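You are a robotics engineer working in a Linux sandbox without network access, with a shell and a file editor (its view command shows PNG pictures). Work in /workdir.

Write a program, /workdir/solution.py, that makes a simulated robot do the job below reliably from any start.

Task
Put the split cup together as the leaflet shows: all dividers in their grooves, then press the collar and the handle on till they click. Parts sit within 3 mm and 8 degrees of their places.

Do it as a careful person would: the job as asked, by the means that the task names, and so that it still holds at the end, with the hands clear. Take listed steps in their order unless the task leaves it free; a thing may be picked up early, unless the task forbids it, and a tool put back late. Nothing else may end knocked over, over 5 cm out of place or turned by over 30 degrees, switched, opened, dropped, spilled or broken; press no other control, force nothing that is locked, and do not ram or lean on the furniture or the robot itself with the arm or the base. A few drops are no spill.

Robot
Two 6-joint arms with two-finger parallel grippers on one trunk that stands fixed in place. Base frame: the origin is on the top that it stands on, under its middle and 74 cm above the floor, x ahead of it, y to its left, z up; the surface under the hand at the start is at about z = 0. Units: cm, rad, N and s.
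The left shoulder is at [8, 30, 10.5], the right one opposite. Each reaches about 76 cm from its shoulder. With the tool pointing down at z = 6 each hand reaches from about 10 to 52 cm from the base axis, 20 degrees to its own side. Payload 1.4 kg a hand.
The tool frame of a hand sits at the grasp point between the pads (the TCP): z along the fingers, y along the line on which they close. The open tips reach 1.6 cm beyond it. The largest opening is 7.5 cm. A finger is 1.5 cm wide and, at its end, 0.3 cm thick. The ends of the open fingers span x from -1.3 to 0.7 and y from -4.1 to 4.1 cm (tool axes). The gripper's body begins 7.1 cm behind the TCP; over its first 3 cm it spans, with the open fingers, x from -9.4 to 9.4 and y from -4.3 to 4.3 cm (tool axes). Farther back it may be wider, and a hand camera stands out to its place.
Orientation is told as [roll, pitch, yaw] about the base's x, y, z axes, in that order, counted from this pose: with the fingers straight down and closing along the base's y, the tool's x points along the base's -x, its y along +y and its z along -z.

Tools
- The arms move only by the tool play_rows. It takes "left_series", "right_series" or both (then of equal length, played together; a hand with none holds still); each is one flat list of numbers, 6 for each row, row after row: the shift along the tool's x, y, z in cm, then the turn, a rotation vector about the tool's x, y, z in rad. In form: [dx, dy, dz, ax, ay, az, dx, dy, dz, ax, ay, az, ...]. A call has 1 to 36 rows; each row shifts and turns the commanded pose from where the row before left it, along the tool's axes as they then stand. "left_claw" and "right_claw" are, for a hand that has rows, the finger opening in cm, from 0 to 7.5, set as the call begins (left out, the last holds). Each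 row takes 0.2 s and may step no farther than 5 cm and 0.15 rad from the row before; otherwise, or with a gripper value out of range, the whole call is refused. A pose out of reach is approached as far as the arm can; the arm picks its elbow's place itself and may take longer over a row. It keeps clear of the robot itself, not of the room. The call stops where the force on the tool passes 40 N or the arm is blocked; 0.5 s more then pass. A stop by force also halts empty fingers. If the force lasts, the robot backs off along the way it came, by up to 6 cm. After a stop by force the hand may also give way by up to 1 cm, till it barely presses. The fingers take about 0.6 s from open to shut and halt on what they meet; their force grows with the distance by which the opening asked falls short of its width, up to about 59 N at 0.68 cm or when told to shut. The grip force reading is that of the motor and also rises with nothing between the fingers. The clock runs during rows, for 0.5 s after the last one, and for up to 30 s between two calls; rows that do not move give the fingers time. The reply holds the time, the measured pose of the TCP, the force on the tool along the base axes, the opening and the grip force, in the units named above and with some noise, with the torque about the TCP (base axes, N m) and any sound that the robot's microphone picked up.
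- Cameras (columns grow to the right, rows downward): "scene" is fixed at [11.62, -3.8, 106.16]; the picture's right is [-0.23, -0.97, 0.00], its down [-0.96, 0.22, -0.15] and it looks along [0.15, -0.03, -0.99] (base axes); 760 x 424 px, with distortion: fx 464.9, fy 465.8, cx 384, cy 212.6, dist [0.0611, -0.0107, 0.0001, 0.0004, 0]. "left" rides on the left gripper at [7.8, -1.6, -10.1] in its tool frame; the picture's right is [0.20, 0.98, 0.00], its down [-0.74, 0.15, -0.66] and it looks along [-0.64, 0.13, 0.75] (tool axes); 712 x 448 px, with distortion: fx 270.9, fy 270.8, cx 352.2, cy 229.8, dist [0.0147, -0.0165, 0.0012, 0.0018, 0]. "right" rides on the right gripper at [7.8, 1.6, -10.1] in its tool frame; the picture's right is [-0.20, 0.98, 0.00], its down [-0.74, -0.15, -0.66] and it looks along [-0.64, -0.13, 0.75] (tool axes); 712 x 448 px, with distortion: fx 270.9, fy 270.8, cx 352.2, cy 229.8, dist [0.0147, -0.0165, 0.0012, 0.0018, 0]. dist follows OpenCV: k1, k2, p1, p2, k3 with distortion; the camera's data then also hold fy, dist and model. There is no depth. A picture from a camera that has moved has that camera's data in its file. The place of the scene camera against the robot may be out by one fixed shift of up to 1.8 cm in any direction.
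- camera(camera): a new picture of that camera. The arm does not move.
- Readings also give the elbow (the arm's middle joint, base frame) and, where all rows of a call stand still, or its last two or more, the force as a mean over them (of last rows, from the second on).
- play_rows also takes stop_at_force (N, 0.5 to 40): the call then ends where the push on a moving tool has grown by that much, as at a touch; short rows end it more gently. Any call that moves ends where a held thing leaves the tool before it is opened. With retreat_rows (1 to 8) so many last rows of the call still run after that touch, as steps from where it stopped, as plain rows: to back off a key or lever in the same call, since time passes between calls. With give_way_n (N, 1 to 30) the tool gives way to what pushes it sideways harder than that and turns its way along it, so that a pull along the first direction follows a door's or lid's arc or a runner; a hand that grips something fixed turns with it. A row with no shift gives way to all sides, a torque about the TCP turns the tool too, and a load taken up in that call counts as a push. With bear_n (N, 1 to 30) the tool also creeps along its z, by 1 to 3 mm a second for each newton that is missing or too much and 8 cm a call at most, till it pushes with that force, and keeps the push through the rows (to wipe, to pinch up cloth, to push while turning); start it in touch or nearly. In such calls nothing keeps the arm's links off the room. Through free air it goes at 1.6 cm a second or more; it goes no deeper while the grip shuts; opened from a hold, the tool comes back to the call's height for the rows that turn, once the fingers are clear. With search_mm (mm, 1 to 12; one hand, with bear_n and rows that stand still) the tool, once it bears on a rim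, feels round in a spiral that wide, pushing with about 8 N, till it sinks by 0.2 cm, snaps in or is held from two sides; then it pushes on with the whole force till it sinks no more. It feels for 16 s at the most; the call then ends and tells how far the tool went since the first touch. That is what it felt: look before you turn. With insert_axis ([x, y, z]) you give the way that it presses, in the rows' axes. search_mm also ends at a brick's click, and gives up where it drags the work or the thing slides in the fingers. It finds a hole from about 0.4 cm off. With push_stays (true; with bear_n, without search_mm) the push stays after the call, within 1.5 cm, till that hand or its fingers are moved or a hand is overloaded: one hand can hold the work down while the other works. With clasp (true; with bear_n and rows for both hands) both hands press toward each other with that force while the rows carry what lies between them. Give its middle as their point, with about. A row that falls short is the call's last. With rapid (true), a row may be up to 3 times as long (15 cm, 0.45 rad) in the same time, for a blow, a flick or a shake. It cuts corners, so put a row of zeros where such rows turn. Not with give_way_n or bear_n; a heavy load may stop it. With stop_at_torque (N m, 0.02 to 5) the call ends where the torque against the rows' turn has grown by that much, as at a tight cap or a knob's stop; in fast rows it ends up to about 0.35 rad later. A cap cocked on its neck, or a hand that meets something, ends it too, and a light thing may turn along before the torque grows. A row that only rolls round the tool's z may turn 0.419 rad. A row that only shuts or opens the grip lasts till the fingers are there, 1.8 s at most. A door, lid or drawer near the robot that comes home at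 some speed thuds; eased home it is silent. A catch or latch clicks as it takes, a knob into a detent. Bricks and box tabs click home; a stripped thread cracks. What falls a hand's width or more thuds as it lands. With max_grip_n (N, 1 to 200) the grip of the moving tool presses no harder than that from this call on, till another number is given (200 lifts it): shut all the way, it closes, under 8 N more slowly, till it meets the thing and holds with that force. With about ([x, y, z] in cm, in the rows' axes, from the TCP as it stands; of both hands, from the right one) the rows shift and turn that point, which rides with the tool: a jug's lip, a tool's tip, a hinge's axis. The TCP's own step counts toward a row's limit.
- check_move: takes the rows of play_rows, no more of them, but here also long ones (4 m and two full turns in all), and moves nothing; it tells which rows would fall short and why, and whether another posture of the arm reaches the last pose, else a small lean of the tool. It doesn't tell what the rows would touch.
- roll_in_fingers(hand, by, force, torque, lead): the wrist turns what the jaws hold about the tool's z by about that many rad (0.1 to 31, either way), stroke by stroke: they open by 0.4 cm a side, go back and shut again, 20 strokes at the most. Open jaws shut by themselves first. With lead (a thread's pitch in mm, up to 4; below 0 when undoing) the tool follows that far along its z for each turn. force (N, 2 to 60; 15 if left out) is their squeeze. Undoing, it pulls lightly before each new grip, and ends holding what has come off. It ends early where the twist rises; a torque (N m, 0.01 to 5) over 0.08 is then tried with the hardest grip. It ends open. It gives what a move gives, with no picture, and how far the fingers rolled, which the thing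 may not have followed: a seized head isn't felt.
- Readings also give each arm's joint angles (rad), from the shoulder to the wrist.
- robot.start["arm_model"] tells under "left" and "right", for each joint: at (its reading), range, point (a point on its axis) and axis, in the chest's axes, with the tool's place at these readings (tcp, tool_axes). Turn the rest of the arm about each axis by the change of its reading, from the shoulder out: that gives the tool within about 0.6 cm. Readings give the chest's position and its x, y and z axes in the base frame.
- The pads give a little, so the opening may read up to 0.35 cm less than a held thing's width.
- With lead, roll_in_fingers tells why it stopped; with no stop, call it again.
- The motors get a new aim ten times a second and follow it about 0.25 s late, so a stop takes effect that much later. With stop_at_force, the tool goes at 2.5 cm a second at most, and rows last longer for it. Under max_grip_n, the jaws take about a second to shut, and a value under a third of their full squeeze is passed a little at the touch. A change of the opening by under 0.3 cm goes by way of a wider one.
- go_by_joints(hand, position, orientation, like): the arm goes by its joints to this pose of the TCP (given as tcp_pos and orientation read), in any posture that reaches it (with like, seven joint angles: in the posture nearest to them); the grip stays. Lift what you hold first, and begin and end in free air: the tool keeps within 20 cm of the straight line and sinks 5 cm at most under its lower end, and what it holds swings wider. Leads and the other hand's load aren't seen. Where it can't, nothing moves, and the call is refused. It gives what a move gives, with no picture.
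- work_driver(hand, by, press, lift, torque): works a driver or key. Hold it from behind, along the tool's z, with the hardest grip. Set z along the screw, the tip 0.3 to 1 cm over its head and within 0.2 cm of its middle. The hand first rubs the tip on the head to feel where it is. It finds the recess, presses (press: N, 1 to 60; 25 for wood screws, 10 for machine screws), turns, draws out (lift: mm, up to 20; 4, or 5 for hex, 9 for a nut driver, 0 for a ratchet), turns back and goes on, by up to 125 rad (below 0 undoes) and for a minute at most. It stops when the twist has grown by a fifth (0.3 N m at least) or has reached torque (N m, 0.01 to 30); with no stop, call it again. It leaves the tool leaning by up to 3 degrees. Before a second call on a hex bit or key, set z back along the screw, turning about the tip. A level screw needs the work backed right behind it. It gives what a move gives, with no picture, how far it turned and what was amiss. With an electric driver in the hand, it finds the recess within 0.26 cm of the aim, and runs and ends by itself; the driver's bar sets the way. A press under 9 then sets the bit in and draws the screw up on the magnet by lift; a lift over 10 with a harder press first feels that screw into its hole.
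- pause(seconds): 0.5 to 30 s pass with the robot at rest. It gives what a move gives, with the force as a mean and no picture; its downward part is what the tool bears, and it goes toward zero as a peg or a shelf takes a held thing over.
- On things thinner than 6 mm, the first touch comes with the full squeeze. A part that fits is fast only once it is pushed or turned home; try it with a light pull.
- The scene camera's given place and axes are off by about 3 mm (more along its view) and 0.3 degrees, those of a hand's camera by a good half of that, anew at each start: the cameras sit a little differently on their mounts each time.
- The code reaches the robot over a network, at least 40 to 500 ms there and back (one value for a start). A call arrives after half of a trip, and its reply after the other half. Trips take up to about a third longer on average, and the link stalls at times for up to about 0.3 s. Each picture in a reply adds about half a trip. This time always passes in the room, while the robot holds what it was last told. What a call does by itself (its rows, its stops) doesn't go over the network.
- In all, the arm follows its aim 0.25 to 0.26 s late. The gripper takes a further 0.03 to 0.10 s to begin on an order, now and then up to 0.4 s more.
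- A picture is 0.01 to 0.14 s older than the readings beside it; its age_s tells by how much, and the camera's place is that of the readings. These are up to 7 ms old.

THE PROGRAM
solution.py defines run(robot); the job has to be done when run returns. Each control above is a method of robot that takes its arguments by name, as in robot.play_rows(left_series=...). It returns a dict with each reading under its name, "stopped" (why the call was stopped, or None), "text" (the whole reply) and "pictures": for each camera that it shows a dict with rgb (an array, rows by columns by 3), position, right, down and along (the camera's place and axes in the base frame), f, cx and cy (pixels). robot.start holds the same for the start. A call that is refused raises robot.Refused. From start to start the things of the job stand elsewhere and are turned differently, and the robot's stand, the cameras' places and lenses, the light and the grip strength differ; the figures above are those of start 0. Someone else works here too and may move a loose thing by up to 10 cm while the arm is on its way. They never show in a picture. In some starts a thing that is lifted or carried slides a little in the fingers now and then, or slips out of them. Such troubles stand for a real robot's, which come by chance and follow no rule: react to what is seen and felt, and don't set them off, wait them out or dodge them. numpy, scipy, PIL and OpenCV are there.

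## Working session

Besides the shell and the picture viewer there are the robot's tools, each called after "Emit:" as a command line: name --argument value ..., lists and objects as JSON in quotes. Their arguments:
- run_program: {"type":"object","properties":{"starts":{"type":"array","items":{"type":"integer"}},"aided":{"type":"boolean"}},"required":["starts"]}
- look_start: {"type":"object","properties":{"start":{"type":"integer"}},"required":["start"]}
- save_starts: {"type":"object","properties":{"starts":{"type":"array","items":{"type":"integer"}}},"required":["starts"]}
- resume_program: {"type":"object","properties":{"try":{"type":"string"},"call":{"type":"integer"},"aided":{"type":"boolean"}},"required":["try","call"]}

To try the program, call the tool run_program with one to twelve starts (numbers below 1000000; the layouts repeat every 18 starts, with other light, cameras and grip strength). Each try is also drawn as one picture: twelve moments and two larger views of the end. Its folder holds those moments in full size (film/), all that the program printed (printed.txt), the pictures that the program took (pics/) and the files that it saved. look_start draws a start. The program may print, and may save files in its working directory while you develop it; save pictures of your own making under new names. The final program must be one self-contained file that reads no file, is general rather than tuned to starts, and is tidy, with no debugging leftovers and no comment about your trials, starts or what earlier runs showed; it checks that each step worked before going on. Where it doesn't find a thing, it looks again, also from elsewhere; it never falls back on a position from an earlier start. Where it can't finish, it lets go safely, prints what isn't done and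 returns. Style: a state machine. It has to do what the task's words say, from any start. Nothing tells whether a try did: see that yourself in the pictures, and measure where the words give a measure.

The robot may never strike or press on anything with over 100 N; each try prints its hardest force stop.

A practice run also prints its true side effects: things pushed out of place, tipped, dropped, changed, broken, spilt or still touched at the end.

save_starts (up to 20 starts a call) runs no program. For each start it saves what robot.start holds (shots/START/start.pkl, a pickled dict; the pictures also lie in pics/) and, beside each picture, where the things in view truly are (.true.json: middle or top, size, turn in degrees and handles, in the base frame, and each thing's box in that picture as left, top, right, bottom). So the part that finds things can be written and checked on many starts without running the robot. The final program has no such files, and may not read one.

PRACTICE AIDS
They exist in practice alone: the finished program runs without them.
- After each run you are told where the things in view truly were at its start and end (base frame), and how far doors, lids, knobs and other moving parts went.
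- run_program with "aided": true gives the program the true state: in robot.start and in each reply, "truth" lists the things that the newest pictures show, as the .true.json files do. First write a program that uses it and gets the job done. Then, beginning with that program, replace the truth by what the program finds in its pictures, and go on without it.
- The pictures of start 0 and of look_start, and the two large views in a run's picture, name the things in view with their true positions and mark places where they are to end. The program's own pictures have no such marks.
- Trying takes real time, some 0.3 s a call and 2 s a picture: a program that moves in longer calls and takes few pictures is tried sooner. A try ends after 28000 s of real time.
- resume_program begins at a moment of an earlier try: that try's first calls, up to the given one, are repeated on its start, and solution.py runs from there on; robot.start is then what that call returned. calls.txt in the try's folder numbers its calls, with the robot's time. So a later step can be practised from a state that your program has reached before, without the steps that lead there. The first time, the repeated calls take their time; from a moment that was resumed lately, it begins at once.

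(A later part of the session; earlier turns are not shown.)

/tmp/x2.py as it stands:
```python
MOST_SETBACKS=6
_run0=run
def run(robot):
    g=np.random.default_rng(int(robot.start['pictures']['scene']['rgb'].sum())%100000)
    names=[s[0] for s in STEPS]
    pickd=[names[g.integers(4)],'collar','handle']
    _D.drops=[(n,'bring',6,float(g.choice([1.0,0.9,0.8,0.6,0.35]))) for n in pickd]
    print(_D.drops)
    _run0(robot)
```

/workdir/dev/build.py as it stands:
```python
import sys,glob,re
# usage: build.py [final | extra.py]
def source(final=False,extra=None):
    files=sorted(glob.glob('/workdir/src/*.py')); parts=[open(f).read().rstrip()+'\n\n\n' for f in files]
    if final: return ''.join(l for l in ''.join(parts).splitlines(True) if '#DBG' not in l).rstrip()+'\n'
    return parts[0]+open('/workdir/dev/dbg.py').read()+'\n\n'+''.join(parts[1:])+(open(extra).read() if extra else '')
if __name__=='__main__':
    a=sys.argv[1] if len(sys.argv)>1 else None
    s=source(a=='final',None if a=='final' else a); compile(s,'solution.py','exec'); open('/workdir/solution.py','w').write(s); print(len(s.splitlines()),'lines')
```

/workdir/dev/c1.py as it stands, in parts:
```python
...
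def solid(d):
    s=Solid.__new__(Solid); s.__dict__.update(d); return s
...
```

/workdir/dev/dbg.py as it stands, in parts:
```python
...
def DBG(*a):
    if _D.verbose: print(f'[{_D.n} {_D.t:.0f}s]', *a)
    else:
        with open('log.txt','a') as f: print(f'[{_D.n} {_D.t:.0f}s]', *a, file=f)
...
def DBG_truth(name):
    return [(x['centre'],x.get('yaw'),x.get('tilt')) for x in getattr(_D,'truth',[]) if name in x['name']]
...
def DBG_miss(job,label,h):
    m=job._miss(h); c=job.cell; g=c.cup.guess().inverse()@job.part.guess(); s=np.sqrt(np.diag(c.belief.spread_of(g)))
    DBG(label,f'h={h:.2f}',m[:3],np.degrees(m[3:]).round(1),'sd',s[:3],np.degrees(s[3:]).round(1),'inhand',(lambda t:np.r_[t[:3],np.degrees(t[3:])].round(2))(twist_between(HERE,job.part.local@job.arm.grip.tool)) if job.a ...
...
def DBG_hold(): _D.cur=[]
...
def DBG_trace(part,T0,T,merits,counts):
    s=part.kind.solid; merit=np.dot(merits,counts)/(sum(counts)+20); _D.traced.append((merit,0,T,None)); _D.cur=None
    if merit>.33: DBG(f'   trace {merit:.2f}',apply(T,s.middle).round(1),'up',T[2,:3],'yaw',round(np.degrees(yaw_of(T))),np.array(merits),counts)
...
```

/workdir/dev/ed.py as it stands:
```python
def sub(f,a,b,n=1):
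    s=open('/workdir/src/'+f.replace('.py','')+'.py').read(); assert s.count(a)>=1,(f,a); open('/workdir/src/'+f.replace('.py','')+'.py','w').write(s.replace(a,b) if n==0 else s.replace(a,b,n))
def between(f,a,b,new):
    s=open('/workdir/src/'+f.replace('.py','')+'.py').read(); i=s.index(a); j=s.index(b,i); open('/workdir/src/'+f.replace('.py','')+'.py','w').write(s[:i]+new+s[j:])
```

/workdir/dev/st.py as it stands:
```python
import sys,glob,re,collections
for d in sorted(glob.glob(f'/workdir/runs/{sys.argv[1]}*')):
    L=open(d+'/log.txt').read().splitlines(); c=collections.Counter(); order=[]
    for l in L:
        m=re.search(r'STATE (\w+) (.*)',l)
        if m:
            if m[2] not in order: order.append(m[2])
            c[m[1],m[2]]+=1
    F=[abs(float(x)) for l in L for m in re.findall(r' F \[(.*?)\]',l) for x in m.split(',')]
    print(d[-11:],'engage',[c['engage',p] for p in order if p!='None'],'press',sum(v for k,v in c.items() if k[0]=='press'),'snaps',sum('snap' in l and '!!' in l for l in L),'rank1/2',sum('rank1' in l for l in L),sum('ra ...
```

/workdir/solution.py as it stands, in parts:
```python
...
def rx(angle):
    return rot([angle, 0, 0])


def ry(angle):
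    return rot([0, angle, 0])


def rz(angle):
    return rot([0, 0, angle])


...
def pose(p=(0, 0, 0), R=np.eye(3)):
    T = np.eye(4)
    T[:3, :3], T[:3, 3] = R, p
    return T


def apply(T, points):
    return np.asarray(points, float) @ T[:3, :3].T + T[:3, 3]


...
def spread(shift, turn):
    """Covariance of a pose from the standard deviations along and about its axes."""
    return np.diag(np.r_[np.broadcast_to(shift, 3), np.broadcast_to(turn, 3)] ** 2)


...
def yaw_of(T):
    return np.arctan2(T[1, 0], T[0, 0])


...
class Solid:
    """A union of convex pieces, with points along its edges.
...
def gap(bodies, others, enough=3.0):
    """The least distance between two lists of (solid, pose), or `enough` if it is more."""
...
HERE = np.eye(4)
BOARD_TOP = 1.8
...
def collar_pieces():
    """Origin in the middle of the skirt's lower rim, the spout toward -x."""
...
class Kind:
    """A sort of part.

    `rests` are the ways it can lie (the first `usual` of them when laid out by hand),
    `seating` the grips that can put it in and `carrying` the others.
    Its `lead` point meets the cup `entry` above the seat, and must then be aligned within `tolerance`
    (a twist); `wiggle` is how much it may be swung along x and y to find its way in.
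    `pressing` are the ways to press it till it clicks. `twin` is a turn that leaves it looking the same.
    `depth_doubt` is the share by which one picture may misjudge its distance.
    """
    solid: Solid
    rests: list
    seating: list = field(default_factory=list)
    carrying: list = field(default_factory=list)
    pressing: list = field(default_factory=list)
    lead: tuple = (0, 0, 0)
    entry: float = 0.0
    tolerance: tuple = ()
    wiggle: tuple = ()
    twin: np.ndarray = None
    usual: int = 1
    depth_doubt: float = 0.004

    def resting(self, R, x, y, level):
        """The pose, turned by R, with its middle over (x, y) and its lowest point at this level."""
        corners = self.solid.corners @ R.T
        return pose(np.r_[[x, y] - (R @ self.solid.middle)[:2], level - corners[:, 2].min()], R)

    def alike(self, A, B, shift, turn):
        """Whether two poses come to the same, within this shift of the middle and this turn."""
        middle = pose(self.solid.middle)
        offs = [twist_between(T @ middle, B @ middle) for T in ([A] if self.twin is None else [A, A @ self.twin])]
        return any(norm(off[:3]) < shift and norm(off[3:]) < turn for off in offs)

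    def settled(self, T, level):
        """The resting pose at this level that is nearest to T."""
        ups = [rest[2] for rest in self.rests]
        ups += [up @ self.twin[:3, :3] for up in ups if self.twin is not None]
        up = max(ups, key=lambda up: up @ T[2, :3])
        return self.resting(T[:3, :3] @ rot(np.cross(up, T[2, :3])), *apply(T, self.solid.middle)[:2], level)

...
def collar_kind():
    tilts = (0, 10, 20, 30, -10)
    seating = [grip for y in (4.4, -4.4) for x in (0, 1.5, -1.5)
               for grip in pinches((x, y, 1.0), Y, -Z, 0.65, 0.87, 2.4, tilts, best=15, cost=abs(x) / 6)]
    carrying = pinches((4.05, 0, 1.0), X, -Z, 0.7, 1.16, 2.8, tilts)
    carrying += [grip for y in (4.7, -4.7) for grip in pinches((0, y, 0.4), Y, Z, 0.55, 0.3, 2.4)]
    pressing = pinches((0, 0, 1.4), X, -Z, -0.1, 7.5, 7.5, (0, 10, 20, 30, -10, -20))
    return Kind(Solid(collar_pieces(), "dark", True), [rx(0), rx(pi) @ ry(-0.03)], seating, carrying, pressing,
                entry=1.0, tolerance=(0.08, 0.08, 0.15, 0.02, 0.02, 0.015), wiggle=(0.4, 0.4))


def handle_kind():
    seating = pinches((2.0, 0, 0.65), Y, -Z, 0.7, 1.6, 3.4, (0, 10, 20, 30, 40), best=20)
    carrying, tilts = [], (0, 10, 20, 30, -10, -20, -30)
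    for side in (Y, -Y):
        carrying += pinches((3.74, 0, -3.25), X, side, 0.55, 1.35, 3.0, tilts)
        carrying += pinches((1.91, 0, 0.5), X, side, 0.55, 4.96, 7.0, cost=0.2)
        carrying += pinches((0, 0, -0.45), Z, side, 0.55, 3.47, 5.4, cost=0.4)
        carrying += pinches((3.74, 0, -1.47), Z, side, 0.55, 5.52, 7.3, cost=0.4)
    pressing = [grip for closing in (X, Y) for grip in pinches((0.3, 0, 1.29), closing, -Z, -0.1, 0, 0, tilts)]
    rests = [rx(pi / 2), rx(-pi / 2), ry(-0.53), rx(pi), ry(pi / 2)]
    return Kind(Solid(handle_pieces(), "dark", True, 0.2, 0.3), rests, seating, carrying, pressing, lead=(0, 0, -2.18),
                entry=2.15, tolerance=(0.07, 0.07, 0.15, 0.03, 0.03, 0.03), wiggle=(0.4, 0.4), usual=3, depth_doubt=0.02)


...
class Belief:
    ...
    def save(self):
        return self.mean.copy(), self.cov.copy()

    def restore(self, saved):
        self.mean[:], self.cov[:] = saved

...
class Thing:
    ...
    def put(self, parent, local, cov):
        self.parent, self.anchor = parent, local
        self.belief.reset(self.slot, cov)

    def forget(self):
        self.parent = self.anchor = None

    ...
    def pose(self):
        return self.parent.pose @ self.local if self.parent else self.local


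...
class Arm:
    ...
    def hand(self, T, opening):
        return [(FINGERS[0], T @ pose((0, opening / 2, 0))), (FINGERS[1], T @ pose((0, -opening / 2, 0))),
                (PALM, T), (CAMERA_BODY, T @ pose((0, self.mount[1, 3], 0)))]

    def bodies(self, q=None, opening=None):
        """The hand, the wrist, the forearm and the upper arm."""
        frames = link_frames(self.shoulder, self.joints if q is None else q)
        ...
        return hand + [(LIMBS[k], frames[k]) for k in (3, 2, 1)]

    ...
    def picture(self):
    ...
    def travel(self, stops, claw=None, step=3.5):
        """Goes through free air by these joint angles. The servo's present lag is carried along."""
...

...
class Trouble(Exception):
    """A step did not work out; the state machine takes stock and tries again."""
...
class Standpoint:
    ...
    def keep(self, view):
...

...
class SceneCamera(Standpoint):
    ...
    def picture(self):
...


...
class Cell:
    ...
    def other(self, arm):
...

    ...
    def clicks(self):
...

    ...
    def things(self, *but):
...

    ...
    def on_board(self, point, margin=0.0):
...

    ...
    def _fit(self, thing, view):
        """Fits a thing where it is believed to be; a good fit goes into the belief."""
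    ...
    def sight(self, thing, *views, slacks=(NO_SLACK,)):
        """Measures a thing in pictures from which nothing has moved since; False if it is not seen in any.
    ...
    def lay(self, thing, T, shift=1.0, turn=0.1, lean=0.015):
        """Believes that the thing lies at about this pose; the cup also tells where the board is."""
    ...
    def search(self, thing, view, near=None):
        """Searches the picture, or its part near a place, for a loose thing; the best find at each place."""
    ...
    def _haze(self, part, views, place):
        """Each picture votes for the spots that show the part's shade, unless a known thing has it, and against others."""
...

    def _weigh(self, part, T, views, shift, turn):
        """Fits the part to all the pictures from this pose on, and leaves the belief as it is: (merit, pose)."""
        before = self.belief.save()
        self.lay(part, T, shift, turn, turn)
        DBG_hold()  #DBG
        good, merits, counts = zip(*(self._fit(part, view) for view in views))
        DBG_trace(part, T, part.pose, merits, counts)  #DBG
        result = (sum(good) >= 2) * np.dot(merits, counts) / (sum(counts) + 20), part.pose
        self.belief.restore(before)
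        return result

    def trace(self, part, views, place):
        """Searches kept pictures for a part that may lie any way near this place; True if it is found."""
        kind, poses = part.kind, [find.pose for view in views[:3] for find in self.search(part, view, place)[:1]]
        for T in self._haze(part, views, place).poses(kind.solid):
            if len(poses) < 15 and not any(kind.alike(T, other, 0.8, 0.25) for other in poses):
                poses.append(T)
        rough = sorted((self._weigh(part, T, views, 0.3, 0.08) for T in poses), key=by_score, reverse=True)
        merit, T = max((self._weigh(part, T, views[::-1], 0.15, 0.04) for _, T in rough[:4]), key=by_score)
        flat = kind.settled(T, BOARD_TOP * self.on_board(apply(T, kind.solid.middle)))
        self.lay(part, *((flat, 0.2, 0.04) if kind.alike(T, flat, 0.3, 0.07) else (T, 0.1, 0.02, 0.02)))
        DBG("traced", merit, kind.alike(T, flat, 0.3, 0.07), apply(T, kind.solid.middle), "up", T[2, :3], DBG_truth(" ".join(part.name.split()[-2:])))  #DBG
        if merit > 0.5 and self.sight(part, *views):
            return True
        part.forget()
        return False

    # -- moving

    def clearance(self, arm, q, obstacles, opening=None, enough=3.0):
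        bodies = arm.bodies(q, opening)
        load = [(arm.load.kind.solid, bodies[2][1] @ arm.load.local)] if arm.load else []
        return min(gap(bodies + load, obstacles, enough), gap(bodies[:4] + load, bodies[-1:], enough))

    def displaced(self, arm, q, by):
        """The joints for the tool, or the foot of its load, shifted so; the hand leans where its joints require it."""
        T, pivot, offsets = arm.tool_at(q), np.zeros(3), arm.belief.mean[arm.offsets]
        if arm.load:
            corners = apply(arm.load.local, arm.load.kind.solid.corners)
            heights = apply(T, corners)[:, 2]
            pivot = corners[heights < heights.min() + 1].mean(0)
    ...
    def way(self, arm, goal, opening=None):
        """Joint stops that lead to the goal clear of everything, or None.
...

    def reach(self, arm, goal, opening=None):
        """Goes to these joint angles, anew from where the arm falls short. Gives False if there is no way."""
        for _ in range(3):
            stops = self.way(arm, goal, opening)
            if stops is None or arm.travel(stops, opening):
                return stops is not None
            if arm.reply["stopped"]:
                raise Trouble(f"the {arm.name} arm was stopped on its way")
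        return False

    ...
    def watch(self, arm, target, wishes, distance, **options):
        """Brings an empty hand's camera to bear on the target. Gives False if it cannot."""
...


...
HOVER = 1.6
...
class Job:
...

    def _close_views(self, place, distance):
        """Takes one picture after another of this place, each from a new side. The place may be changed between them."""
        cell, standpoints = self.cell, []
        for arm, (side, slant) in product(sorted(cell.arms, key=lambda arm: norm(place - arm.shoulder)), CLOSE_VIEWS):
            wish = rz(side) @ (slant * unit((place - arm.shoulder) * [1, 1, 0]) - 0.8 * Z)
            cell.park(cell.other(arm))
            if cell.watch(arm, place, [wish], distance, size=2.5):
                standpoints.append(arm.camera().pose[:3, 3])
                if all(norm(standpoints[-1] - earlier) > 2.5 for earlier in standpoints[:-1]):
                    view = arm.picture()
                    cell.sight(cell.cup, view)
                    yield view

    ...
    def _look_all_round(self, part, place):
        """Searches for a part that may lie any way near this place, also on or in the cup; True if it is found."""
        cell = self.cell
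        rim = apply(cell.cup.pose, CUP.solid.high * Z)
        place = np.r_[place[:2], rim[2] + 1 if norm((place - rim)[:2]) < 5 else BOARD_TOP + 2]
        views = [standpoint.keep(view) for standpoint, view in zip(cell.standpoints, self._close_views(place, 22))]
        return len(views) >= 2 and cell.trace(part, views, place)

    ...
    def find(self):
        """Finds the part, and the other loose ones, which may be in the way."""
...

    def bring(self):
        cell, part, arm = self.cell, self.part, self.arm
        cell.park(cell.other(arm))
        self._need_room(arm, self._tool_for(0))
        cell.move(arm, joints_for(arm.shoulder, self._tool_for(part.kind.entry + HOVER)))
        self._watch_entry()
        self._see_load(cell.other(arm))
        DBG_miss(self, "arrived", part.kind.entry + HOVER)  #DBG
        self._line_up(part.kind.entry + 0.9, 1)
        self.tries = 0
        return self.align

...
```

```bash
cd /workdir/dev; cp -r ../src src_019; cat > /tmp/e2.py <<'EOF'
import sys; sys.path.insert(0,'/workdir/dev')
from ed import *
sub('c_kit','''    `pressing` are the ways to press it till it clicks. `twin` is a turn that leaves it looking the same.
''','''    `pressing` are the ways to press it till it clicks.
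    `twin` is a turn that leaves it the same, and `lookalikes` are those that leave most of its outline so.
''')
sub('c_kit','''    twin: np.ndarray = None
''','''    twin: np.ndarray = None
    lookalikes: list = field(default_factory=list)
''')
sub('c_kit','''    return Kind(Solid(collar_pieces(), "dark", True), [rx(0), rx(pi) @ ry(-0.03)], seating, carrying, pressing,
                entry=1.0, tolerance=(0.08, 0.08, 0.15, 0.02, 0.02, 0.015), wiggle=(0.4, 0.4))''',
'''    turns = [side @ pose(R=rz(k * pi / 2)) for side in (HERE, pose(1.4 * Z, rx(pi))) for k in range(4)]
    return Kind(Solid(collar_pieces(), "dark", True), [rx(0), rx(pi) @ ry(-0.03)], seating, carrying, pressing,
                entry=1.0, tolerance=(0.08, 0.08, 0.15, 0.02, 0.02, 0.015), wiggle=(0.4, 0.4), lookalikes=turns[1:])''')
sub('c_kit','''wiggle=(0.4, 0.4), usual=3, depth_doubt=0.02)''','''wiggle=(0.4, 0.4),
                lookalikes=[pose(3.82 * X, rz(pi))], usual=3, depth_doubt=0.02)''')
between('f_cell','    def _weigh(self','    # -- moving','''    def _weigh(self, part, T, views, shift, turn):
        """Fits the part to all the pictures from this pose on, and leaves the belief as it is: (merit, pose)."""
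        before, parent, anchor = self.belief.save(), part.parent, part.anchor
        self.lay(part, T, shift, turn, turn)
        DBG_hold()  #DBG
        good, merits, counts = zip(*(self._fit(part, view) for view in views))
        DBG_trace(part, T, part.pose, merits, counts)  #DBG
        found = part.pose
        self.belief.restore(before)
        part.parent, part.anchor = parent, anchor
        taken = any(solid is part.kind.solid and part.kind.alike(found, other, 0.8, 0.2) for solid, other in self.things(part))
        return (0.5 if taken or sum(good) < 2 else 1.0) * np.dot(merits, counts) / (sum(counts) + 20), found

    def trace(self, part, views, place):
        """Searches kept pictures for a part that may lie any way near this place; True if it is found."""
        kind, seat = part.kind, self.cup.pose @ part.seat
        poses = [seat, seat @ pose(kind.entry * Z)]
        poses += [find.pose for view in views[:3] for find in self.search(part, view, place)[:1]]
        for T in self._haze(part, views, place).poses(kind.solid):
            if len(poses) < 17 and not any(kind.alike(T, other, 0.8, 0.25) for other in poses):
                poses.append(T)
        fits = sorted((self._weigh(part, T, views, 0.3, 0.08) for T in poses), key=by_score, reverse=True)[:4]
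        fits += [self._weigh(part, T, views[::-1], 0.15, 0.04) for _, T in fits]
        _, T = max(fits, key=by_score)
        fits += [self._weigh(part, T @ turn, views, 0.2, 0.05) for turn in kind.lookalikes]
        merit, T = max(fits, key=by_score)
        flat = kind.settled(T, BOARD_TOP * self.on_board(apply(T, kind.solid.middle)))
        self.lay(part, *((flat, 0.2, 0.04) if kind.alike(T, flat, 0.3, 0.07) else (T, 0.1, 0.02, 0.02)))
        DBG("traced", merit, kind.alike(T, flat, 0.3, 0.07), apply(T, kind.solid.middle), "up", T[2, :3], "yaw", np.degrees(yaw_of(T)), DBG_truth(" ".join(part.name.split()[-2:])))  #DBG
        if merit > 0.5 and self.sight(part, *views):
            return True
        part.forget()
        return False

    def likelier_turn(self, part, views):
        """The look-alike turn of the part that suits the pictures clearly better than its believed pose, if any."""
        own, *others = (self._weigh(part, part.pose @ turn, views, 0.15, 0.03)[0] for turn in (HERE, *part.kind.lookalikes))
        DBG("LOOKALIKE", part.name, round(own, 2), np.array(others))  #DBG
        return part.kind.lookalikes[np.argmax(others)] if max(others) > max(own + 0.04, 0.55) else None

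''')
sub('f_cell','''    def reach(self, arm, goal, opening=None):
        """Goes to these joint angles, anew from where the arm falls short. Gives False if there is no way."""
''','''    def _free_fingers(self, arm, opening):
        """Lifts the hand, if it must, till its fingers can open or shut to this width without meeting anything."""
        obstacles, stops, widths = self.obstacles(arm), [arm.joints], np.linspace(arm.opening, opening, 8)
        while len(stops) < 6 and any(gap(arm.bodies(stops[-1], width)[:2], obstacles, 0.4) < 0.4 for width in widths):
            stops.append(self.displaced(arm, stops[-1], 1.5 * Z))
        if stops[1:]:
            DBG("freeing fingers", arm.name, len(stops) - 1)  #DBG
            arm.travel(stops[1:])

    def reach(self, arm, goal, opening=None):
        """Goes to these joint angles, anew from where the arm falls short. Gives False if there is no way."""
        if opening is not None and abs(opening - arm.opening) > 0.2:
            self._free_fingers(arm, opening)
''')
sub('h_job','''    def _close_views(self, place, distance):''','''    def _close_views(self, place, distance, subject=()):''')
sub('h_job','''cell.watch(arm, place, [wish], distance, size=2.5)''','''cell.watch(arm, place, [wish], distance, subject=subject, size=2.5)''')
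between('h_job','''        place = np.r_[place[:2], rim[2] + 1 if''','''        return len(views) >= 2''','''        level, subject = (rim[2] + 1, [cell.cup, *cell.seated]) if norm((place - rim)[:2]) < 6 else (BOARD_TOP + 2, [])
        place = np.r_[place[:2], level]
        views = [standpoint.keep(view) for standpoint, view in zip(cell.standpoints, self._close_views(place, 22, subject))]
''')
sub('h_job','''    def bring(self):''','''    def _see_way_round(self):
        """Makes sure that the held part has not been mistaken for one that is turned another way."""
        cell, part, arm = self.cell, self.part, self.arm
        turn = cell.likelier_turn(part, [hand.picture() for hand in (arm, cell.other(arm))])
        if turn is not None:
            part.put(arm, part.local @ turn, spread(0.15, 0.03))
            arm.grip = replace(arm.grip, tool=inv(part.local))
            raise Trouble(f"the {part.name} is held the wrong way round")

    def bring(self):''')
sub('h_job','''        DBG_miss(self, "arrived", part.kind.entry + HOVER)  #DBG
''','''        if part.kind.lookalikes:
            self._see_way_round()
        DBG_miss(self, "arrived", part.kind.entry + HOVER)  #DBG
''')
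EOF
python3 /tmp/e2.py; python3 build.py; python3 names.py ../solution.py | grep -v "unused local"; grep -n "def DBG_trace" -A6 dbg.py; grep -n "def DBG_hold" -A14 dbg.py
```

```text
2422 lines
undefined PATCH run
unused globals ['HOLDER', '_', 'run', 'tool_axes']
unused methods []
unused attrs {'last', 'truth'}
111:def DBG_trace(part,T0,T,merits,counts):
112-    s=part.kind.solid; merit=np.dot(merits,counts)/(sum(counts)+20); _D.traced.append((merit,0,T,None)); _D.cur=None
113-    if merit>.33: DBG(f'   trace {merit:.2f}',apply(T,s.middle).round(1),'up',T[2,:3],'yaw',round(np.degrees(yaw_of(T))),np.array(merits),counts)
114-_D.traced=[]
115-SNAP=None
104:def DBG_hold(): _D.cur=[]
105-def DBG_release(best,rank,score):
106-    if best: _D.keep=(_D.cur,rank,score)
107-    _D.cur=None
108-def DBG_flush():
109-    cur,rank,score=_D.keep
110-    for a in cur: _DBG_fit(*a,f'rank{rank} {score:.2f}' if rank else '')
111-def DBG_trace(part,T0,T,merits,counts):
112-    s=part.kind.solid; merit=np.dot(merits,counts)/(sum(counts)+20); _D.traced.append((merit,0,T,None)); _D.cur=None
113-    if merit>.33: DBG(f'   trace {merit:.2f}',apply(T,s.middle).round(1),'up',T[2,:3],'yaw',round(np.degrees(yaw_of(T))),np.array(merits),counts)
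114-_D.traced=[]
115-SNAP=None
```

Emit:
run_program --starts '[66,68,67]'

```text
start 66: the program ran to its end; ended at 498 s after 300 calls; force stops 0; side effects: none; picture: runs/020_start66/film.png
truly, at the start (base frame, cm): tall divider middle [26.5, 16.0, 7.2], turned -90.0 degrees; tall divider middle [33.5, 28.0, 7.2], turned -90.0 degrees; short divider middle [26.5, 28.0, 6.3], turned -90.0 degrees; short divider middle [33.5, 16.0, 6.3], turned -90.0 degrees; spout collar middle [20.9, -21.2, 2.7], turned -33.0 degrees; cup handle middle [45.0, 10.1, 2.6], turned -36.0 degrees; divider board middle [35.5, 2.0, 3.4], turned -90.0 degrees; split cup middle [29.5, 0.9, 5.3], turned -90.0 degrees; split cup leaflet middle [63.0, 2.0, 13.3], turned -90.0 degrees; folded teal painting shirt middle [38.0, 66.5, 3.1], turned -89.0 degrees; folded teal painting shirt middle [39.0, 66.9, 1.0], turned -91.0 degrees
truly, at the end (base frame, cm): tall divider middle [30.3, 1.9, 7.6], turned -90.0 degrees; tall divider middle [28.6, 2.0, 7.6], turned -90.0 degrees; short divider middle [27.0, 2.0, 6.7], turned -90.0 degrees; short divider middle [32.0, 1.9, 6.7], turned -90.0 degrees; spout collar middle [29.4, 3.3, 8.7], turned -90.0 degrees; cup handle middle [29.4, -5.4, 5.4], turned -90.0 degrees; split cup middle [29.4, 0.9, 5.3], turned -90.0 degrees; folded teal painting shirt middle [38.0, 66.5, 3.1], turned -89.0 degrees; divider board middle [35.5, 2.0, 3.4], turned -90.0 degrees
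The cup is put together.

start 68: the program ran to its end; ended at 470 s after 330 calls; force stops 0; side effects: none; picture: runs/020_start68/film.png
truly, at the start (base frame, cm): tall divider middle [26.5, 6.0, 7.2], turned -90.0 degrees; tall divider middle [33.5, 18.0, 7.2], turned -90.0 degrees; short divider middle [26.5, 18.0, 6.3], turned -90.0 degrees; short divider middle [33.5, 6.0, 6.3], turned -90.0 degrees; spout collar middle [28.1, -33.1, 2.7], turned 33.0 degrees; cup handle middle [40.7, -34.2, 2.6], turned -128.0 degrees; split cup middle [29.5, -9.1, 5.3], turned -90.0 degrees; divider board middle [35.5, -8.0, 3.4], turned -90.0 degrees; folded teal painting shirt middle [38.0, 56.5, 3.1], turned -89.0 degrees; folded teal painting shirt middle [39.0, 56.9, 1.0], turned -91.0 degrees; split cup leaflet middle [63.1, -8.6, 13.3], turned -90.0 degrees
truly, at the end (base frame, cm): tall divider middle [30.3, -8.0, 7.6], turned -90.0 degrees; tall divider middle [28.6, -8.0, 7.6], turned -90.0 degrees; short divider middle [27.0, -8.0, 6.7], turned -90.0 degrees; short divider middle [32.0, -8.1, 6.7], turned -90.0 degrees; spout collar middle [29.5, -6.7, 8.7], turned -90.0 degrees; cup handle middle [29.4, -15.4, 5.4], turned -91.0 degrees; folded teal painting shirt middle [38.0, 56.5, 3.1], turned -89.0 degrees; split cup middle [29.5, -9.1, 5.3], turned -90.0 degrees; divider board middle [35.5, -8.0, 3.4], turned -90.0 degrees; split cup leaflet middle [63.1, -8.6, 13.3], turned -90.0 degrees
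The cup is put together.

start 67: the program ran to its end; ended at 444 s after 285 calls; force stops 0; side effects: none; picture: runs/020_start67/film.png
truly, at the start (base frame, cm): tall divider middle [26.5, 6.0, 7.2], turned -90.0 degrees; tall divider middle [33.5, 18.0, 7.2], turned -90.0 degrees; short divider middle [26.5, 18.0, 6.3], turned -90.0 degrees; short divider middle [33.5, 6.0, 6.3], turned -90.0 degrees; spout collar middle [25.9, -24.2, 2.7], turned 69.0 degrees; cup handle middle [20.3, -11.7, 2.6], turned 64.0 degrees; split cup middle [29.5, -9.1, 5.3], turned -90.0 degrees; divider board middle [35.5, -8.0, 3.4], turned -90.0 degrees; folded teal painting shirt middle [38.0, 56.5, 3.1], turned -89.0 degrees; folded teal painting shirt middle [39.0, 56.9, 1.0], turned -91.0 degrees; split cup leaflet middle [63.0, -8.0, 13.3], turned -90.0 degrees
truly, at the end (base frame, cm): tall divider middle [30.4, -8.1, 7.6], turned -90.0 degrees; tall divider middle [28.7, -8.0, 7.6], turned -90.0 degrees; short divider middle [27.0, -8.0, 6.7], turned -90.0 degrees; short divider middle [32.1, -8.0, 6.7], turned -90.0 degrees; spout collar middle [29.6, -6.7, 8.7], turned -90.0 degrees; cup handle middle [29.6, -15.4, 5.4], turned -90.0 degrees; split cup middle [29.6, -9.1, 5.3], turned -90.0 degrees; divider board middle [35.5, -8.0, 3.4], turned -90.0 degrees
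The cup is put together.
```

```bash
cd /workdir; grep -a "LOOKALIKE\|freeing\|TROUBLE\|rank2" runs/020*/log.txt | cut -c1-200; cd dev; python3 st.py 020; python3 build.py /tmp/x2.py
```

```text
runs/020_start66/log.txt:[68 142s] freeing fingers left 1
runs/020_start66/log.txt:[166 276s] freeing fingers left 1
runs/020_start66/log.txt:[203 330s] freeing fingers left 1
runs/020_start66/log.txt:[223 363s] LOOKALIKE collar 0.67 [0.18 0.52 0.2  0.16 0.16 0.15 0.16]
runs/020_start66/log.txt:[239 397s] freeing fingers left 1
runs/020_start66/log.txt:[280 467s] LOOKALIKE handle 0.67 [0.17]
runs/020_start67/log.txt:[154 235s] freeing fingers left 1
runs/020_start67/log.txt:[207 312s] LOOKALIKE collar 0.66 [0.2  0.58 0.18 0.18 0.16 0.18 0.16]
runs/020_start67/log.txt:[226 340s] freeing fingers right 1
runs/020_start67/log.txt:[266 412s] LOOKALIKE handle 0.61 [0.14]
runs/020_start68/log.txt:[174 246s] freeing fingers left 1
runs/020_start68/log.txt:[241 332s] LOOKALIKE collar 0.68 [0.18 0.54 0.14 0.2  0.21 0.18 0.21]
runs/020_start68/log.txt:[262 364s] freeing fingers right 1
runs/020_start68/log.txt:[306 434s] LOOKALIKE handle 0.59 [0.44]
020_start66 engage [1, 1, 3, 1, 1, 1] press 0 snaps 2 rank1/2 7 0 REJ 2 Fmax 4.3 []
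020_start67 engage [2, 1, 1, 1, 1, 1] press 0 snaps 2 rank1/2 4 0 REJ 3 Fmax 4.7 [" right None ['right hand out of reach, approached as far as ", " right None ['right hand out of reach, approached as far as ", " right None ['right hand out of reach, approached as far as "]
020_start68 engage [2, 1, 3, 2, 1, 1] press 0 snaps 2 rank1/2 5 0 REJ 3 Fmax 7.5 [" right None ['right hand out of reach, approached as far as ", " right None ['right hand out of reach, approached as far as ", " right None ['right hand out of reach, approached as far as "]
2431 lines
```

```bash
cd /workdir; grep -a -B3 -A2 "out of reach" runs/020_start6[78]/log.txt | cut -c1-260 | head -50
```

```text
runs/020_start67/log.txt-[256 389s]    l:cup                  merit 0.60 n 503 mis 0 [0.02 0.01 0.04] [ 0.  -0.1  0. ]  
runs/020_start67/log.txt-[256 389s]    l:handle               merit 0.61 n 85 mis 1 [-0.03  0.09 -0.03] [0.8 0.5 0.2]  
runs/020_start67/log.txt-[257 394s] STATE bring handle
runs/020_start67/log.txt:[259 402s] !! right None ['right hand out of reach, approached as far as the arm can: row 6 (row 6: joint 4 at its end (1 is at the shoulder); short by 2.0 cm and 0.052 rad)']
runs/020_start67/log.txt:[260 404s] !! right None ['right hand out of reach, approached as far as the arm can: row 2 (row 2: joint 4 at its end (1 is at the shoulder); short by 2.3 cm and 0.052 rad)']
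runs/020_start67/log.txt:[261 405s] !! right None ['right hand out of reach, approached as far as the arm can: row 2 (row 2: joint 4 at its end (1 is at the shoulder); short by 2.8 cm and 0.07 rad)']
runs/020_start67/log.txt-[262 412s] helper [ 17.5  -16.58  18.27] [ 0.83  0.32 -0.46] 28.894256228888207
runs/020_start67/log.txt-[264 412s]    l:cup                  merit 0.58 n 272 mis 1 [ 0.02 -0.03 -0.03] [0.1 0.  0.2]  
--
runs/020_start68/log.txt-[296 412s]    l:cup                  merit 0.59 n 640 mis 1 [ 0.03 -0.04  0.05] [ 0.1 -0.1 -0.1]  
runs/020_start68/log.txt-[296 412s]    l:handle               merit 0.57 n 76 mis 1 [0.05 0.07 0.03] [ 0.6 -0.1  0.2]  
runs/020_start68/log.txt-[297 417s] STATE bring handle
runs/020_start68/log.txt:[299 426s] !! right None ['right hand out of reach, approached as far as the arm can: row 8 (row 8: joint 4 at its end (1 is at the shoulder); short by 2.6 cm and 0.07 rad)']
runs/020_start68/log.txt:[300 427s] !! right None ['right hand out of reach, approached as far as the arm can: row 2 (row 2: joint 4 at its end (1 is at the shoulder); short by 2.2 cm and 0.07 rad)']
runs/020_start68/log.txt:[301 429s] !! right None ['right hand out of reach, approached as far as the arm can: row 2 (row 2: joint 4 at its end (1 is at the shoulder); short by 2.4 cm and 0.07 rad)']
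runs/020_start68/log.txt-[302 434s] helper [ 15.65 -16.98  18.07] [ 0.84  0.31 -0.45] 29.349821205587084
runs/020_start68/log.txt-[304 434s]    l:cup                  merit 0.55 n 307 mis 1 [0.02 0.19 0.06] [-0.  -0.2  0. ]  
```

Emit:
run_program --starts '[67,68,52,53]' --aided true

```text
start 67: the program ran to its end; ended at 344 s after 130 calls; force stops 0; side effects: none; picture: runs/021_start67/film.png
truly, at the start (base frame, cm): tall divider middle [26.5, 6.0, 7.2], turned -90.0 degrees; tall divider middle [33.5, 18.0, 7.2], turned -90.0 degrees; short divider middle [26.5, 18.0, 6.3], turned -90.0 degrees; short divider middle [33.5, 6.0, 6.3], turned -90.0 degrees; spout collar middle [25.9, -24.2, 2.7], turned 69.0 degrees; cup handle middle [20.3, -11.7, 2.6], turned 64.0 degrees; split cup middle [29.5, -9.1, 5.3], turned -90.0 degrees; divider board middle [35.5, -8.0, 3.4], turned -90.0 degrees; folded teal painting shirt middle [38.0, 56.5, 3.1], turned -89.0 degrees; folded teal painting shirt middle [39.0, 56.9, 1.0], turned -91.0 degrees; split cup leaflet middle [63.0, -8.0, 13.3], turned -90.0 degrees
truly, at the end (base frame, cm): tall divider middle [30.9, 0.3, 3.3], turned -108.0 degrees; tall divider middle [33.5, 18.0, 7.2], turned -90.0 degrees; short divider middle [26.5, 18.0, 6.3], turned -90.0 degrees; short divider middle [33.3, 6.0, 6.3], turned -90.0 degrees; spout collar middle [25.9, -24.2, 2.7], turned 69.0 degrees; cup handle middle [20.3, -11.7, 2.6], turned 64.0 degrees; split cup middle [29.5, -9.1, 5.3], turned -90.0 degrees; divider board middle [35.5, -8.0, 3.4], turned -90.0 degrees
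[('first tall divider', 'bring', 6, 0.6), ('collar', 'bring', 6, 0.8), ('handle', 'bring', 6, 0.9)]
bring: the right arm was stopped on its way
make_plan: no grip gets at the first tall divider
make_plan: no grip gets at the first tall divider
pick: the fingers did not shut on the first tall divider as they should
make_plan: no grip gets at the first tall divider
make_plan: no grip gets at the first tall divider
make_plan: no grip gets at the first tall divider
Not done: first tall divider, second tall divider, first short divider, second short divider, collar, handle

start 68: the program ran to its end; ended at 776 s after 378 calls; force stops 0; side effects: none; picture: runs/021_start68/film.png
truly, at the start (base frame, cm): tall divider middle [26.5, 6.0, 7.2], turned -90.0 degrees; tall divider middle [33.5, 18.0, 7.2], turned -90.0 degrees; short divider middle [26.5, 18.0, 6.3], turned -90.0 degrees; short divider middle [33.5, 6.0, 6.3], turned -90.0 degrees; spout collar middle [28.1, -33.1, 2.7], turned 33.0 degrees; cup handle middle [40.7, -34.2, 2.6], turned -128.0 degrees; split cup middle [29.5, -9.1, 5.3], turned -90.0 degrees; divider board middle [35.5, -8.0, 3.4], turned -90.0 degrees; folded teal painting shirt middle [38.0, 56.5, 3.1], turned -89.0 degrees; folded teal painting shirt middle [39.0, 56.9, 1.0], turned -91.0 degrees; split cup leaflet middle [63.1, -8.6, 13.3], turned -90.0 degrees
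truly, at the end (base frame, cm): tall divider middle [30.4, -8.0, 7.6], turned -90.0 degrees; tall divider middle [28.7, -8.1, 7.6], turned -90.0 degrees; short divider middle [6.0, 13.1, 0.2], turned 43.0 degrees; short divider middle [32.0, -8.0, 6.7], turned -90.0 degrees; spout collar middle [28.1, -33.1, 2.7], turned 33.0 degrees; cup handle middle [40.7, -34.2, 2.6], turned -128.0 degrees; folded teal painting shirt middle [38.0, 56.5, 3.1], turned -89.0 degrees; folded teal painting shirt middle [39.0, 56.9, 1.0], turned -91.0 degrees; split cup middle [29.5, -9.1, 5.3], turned -90.0 degrees; divider board middle [35.5, -8.0, 3.4], turned -90.0 degrees; split cup leaflet middle [63.1, -8.6, 13.3], turned -90.0 degrees
[('second short divider', 'bring', 6, 0.6), ('collar', 'bring', 6, 1.0), ('handle', 'bring', 6, 0.8)]
bring: the left arm was stopped on its way
find: the second short divider is not to be seen
find: the second short divider is not to be seen
find: the second short divider is not to be seen
find: the second short divider is not to be seen
find: the second short divider is not to be seen
find: the second short divider is not to be seen
Not done: second short divider, collar, handle

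start 52: the program crashed; ended at 1465 s after 657 calls; force stops 0; side effects: none; picture: runs/021_start52/film.png
truly, at the start (base frame, cm): tall divider middle [26.5, 1.0, 7.2], turned -90.0 degrees; tall divider middle [33.5, 13.0, 7.2], turned -90.0 degrees; short divider middle [26.5, 13.0, 6.3], turned -90.0 degrees; short divider middle [33.5, 1.0, 6.3], turned -90.0 degrees; spout collar middle [23.5, -31.5, 2.7], turned 58.0 degrees; cup handle middle [41.6, -0.3, 2.6], turned -45.0 degrees; split cup middle [29.5, -14.1, 5.3], turned -90.0 degrees; divider board middle [35.5, -13.0, 3.4], turned -90.0 degrees; folded teal painting shirt middle [38.0, 51.5, 3.1], turned -89.0 degrees; folded teal painting shirt middle [39.0, 51.9, 1.0], turned -91.0 degrees; split cup leaflet middle [63.0, -13.0, 13.3], turned -90.0 degrees
truly, at the end (base frame, cm): tall divider middle [30.3, -13.0, 7.6], turned -90.0 degrees; tall divider middle [28.6, -13.0, 7.6], turned -90.0 degrees; short divider middle [32.0, -13.0, 6.7], turned -90.0 degrees; spout collar middle [29.4, -11.6, 8.7], turned -90.0 degrees; cup handle middle [29.4, -19.7, 5.5], turned -90.0 degrees; split cup middle [29.4, -14.0, 5.3], turned -90.0 degrees; divider board middle [35.5, -13.0, 3.4], turned -90.0 degrees; split cup leaflet middle [63.0, -13.0, 13.3], turned -90.0 degrees
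is not to be seen
find: the handle is not to be seen
Traceback (most recent call last):
  File "solution.py", line 2431, in run
    _run0(robot)
    ~~~~~^^^^^^^
  File "solution.py", line 2415, in run
    job.run(state)  #DBG
    ~~~~~~~^^^^^^^
  File "solution.py", line 1830, in run
    state = state()
  File "solution.py", line 1959, in find
    if not part.known and not self._hunt(part) and part is self.part:
                              ~~~~~~~~~~^^^^^^
  File "solution.py", line 1951, in _hunt
    if look(part, find.place):
       ~~~~^^^^^^^^^^^^^^^^^^
  File "solution.py", line 1932, in _look_all_round
    return len(views) >= 2 and cell.trace(part, views, place)
                               ~~~~~~~~~~^^^^^^^^^^^^^^^^^^^^
  File "solution.py", line 1451, in trace
    fits = sorted((self._weigh(part, T, views, 0.3, 0.08) for T in poses), key=by_score, reverse=True)[:4]
           ~~~~~~^^^^^^^^^^^^^^^^^^^^^^^^^^^^^^^^^^^^^^^^^^^^^^^^^^^^^^^^^^^^^^^^^^^^^^^^^^^^^^^^^^^^^
  File "solution.py", line 1451, in <genexpr>
    fits = sorted((self._weigh(part, T, views, 0.3, 0.08) for T in poses), key=by_score, reverse=True)[:4]
                   ~~~~~~~~~~~^^^^^^^^^^^^^^^^^^^^^^^^^^^
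  File "solution.py", line 1435, in _weigh
    good, merits, counts = zip(*(self._fit(part, view) for view in views))
                           ~~~^^^^^^^^^^^^^^^^^^^^^^^^^^^^^^^^^^^^^^^^^^^^
  File "solution.py", line 1435, in <genexpr>
    good, merits, counts = zip(*(self._fit(part, view) for view in views))
                                 ~~~~~~~~~^^^^^^^^^^^^
  File "solution.py", line 1286, in _fit
    fit = view.locate(self._members(thing), guess.pose, cov, self._in_the_way(view.eye, thing))
  File "solution.py", line 739, in locate
    slid = sorted((self.slide(members, T, 3 * blur + 6, others) for T in tries), key=by_score, reverse=True)
  File "solution.py", line 739, in <genexpr>
    slid = sorted((self.slide(members, T, 3 * blur + 6, others) for T in tries), key=by_score, reverse=True)
                   ~~~~~~~~~~^^^^^^^^^^^^^^^^^^^^^^^^^^^^^^^^^^
  File "solution.py", line 719, in slide
    total = total + windows[direction, v, u].sum(0)
                    ~~~~~~~^^^^^^^^^^^^^^^^^
IndexError: index 358 is out of bounds for axis 2 with size 358

start 53: the program ran to its end; ended at 790 s after 454 calls; force stops 0; side effects: none; picture: runs/021_start53/film.png
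truly, at the start (base frame, cm): tall divider middle [26.5, 6.0, 7.2], turned -90.0 degrees; tall divider middle [33.5, 18.0, 7.2], turned -90.0 degrees; short divider middle [26.5, 18.0, 6.3], turned -90.0 degrees; short divider middle [33.5, 6.0, 6.3], turned -90.0 degrees; spout collar middle [24.3, -30.6, 2.7], turned 171.0 degrees; cup handle middle [37.2, -8.4, 2.6], turned 35.0 degrees; split cup middle [29.5, -9.1, 5.3], turned -90.0 degrees; divider board middle [35.5, -8.0, 3.4], turned -90.0 degrees; folded teal painting shirt middle [38.0, 56.5, 3.1], turned -89.0 degrees; folded teal painting shirt middle [39.0, 56.9, 1.0], turned -91.0 degrees; split cup leaflet middle [63.0, -8.0, 13.3], turned -90.0 degrees
truly, at the end (base frame, cm): tall divider middle [30.4, -7.9, 7.6], turned -90.0 degrees; tall divider middle [28.6, -7.9, 7.6], turned -90.0 degrees; short divider middle [27.0, -7.9, 6.7], turned -90.0 degrees; short divider middle [32.0, -7.9, 6.7], turned -90.0 degrees; spout collar middle [29.5, -6.6, 8.7], turned -90.0 degrees; cup handle middle [29.5, -15.4, 5.4], turned -90.0 degrees; folded teal painting shirt middle [38.0, 56.5, 3.1], turned -89.0 degrees; split cup middle [29.5, -9.0, 5.3], turned -90.0 degrees; divider board middle [35.5, -8.0, 3.4], turned -90.0 degrees; split cup leaflet middle [63.0, -8.0, 13.3], turned -90.0 degrees
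[('first tall divider', 'bring', 6, 0.9), ('collar', 'bring', 6, 0.9), ('handle', 'bring', 6, 0.8)]
bring: the right arm was stopped on its way
bring: the right arm was stopped on its way
bring: the left arm was stopped on its way
The cup is put together.
```

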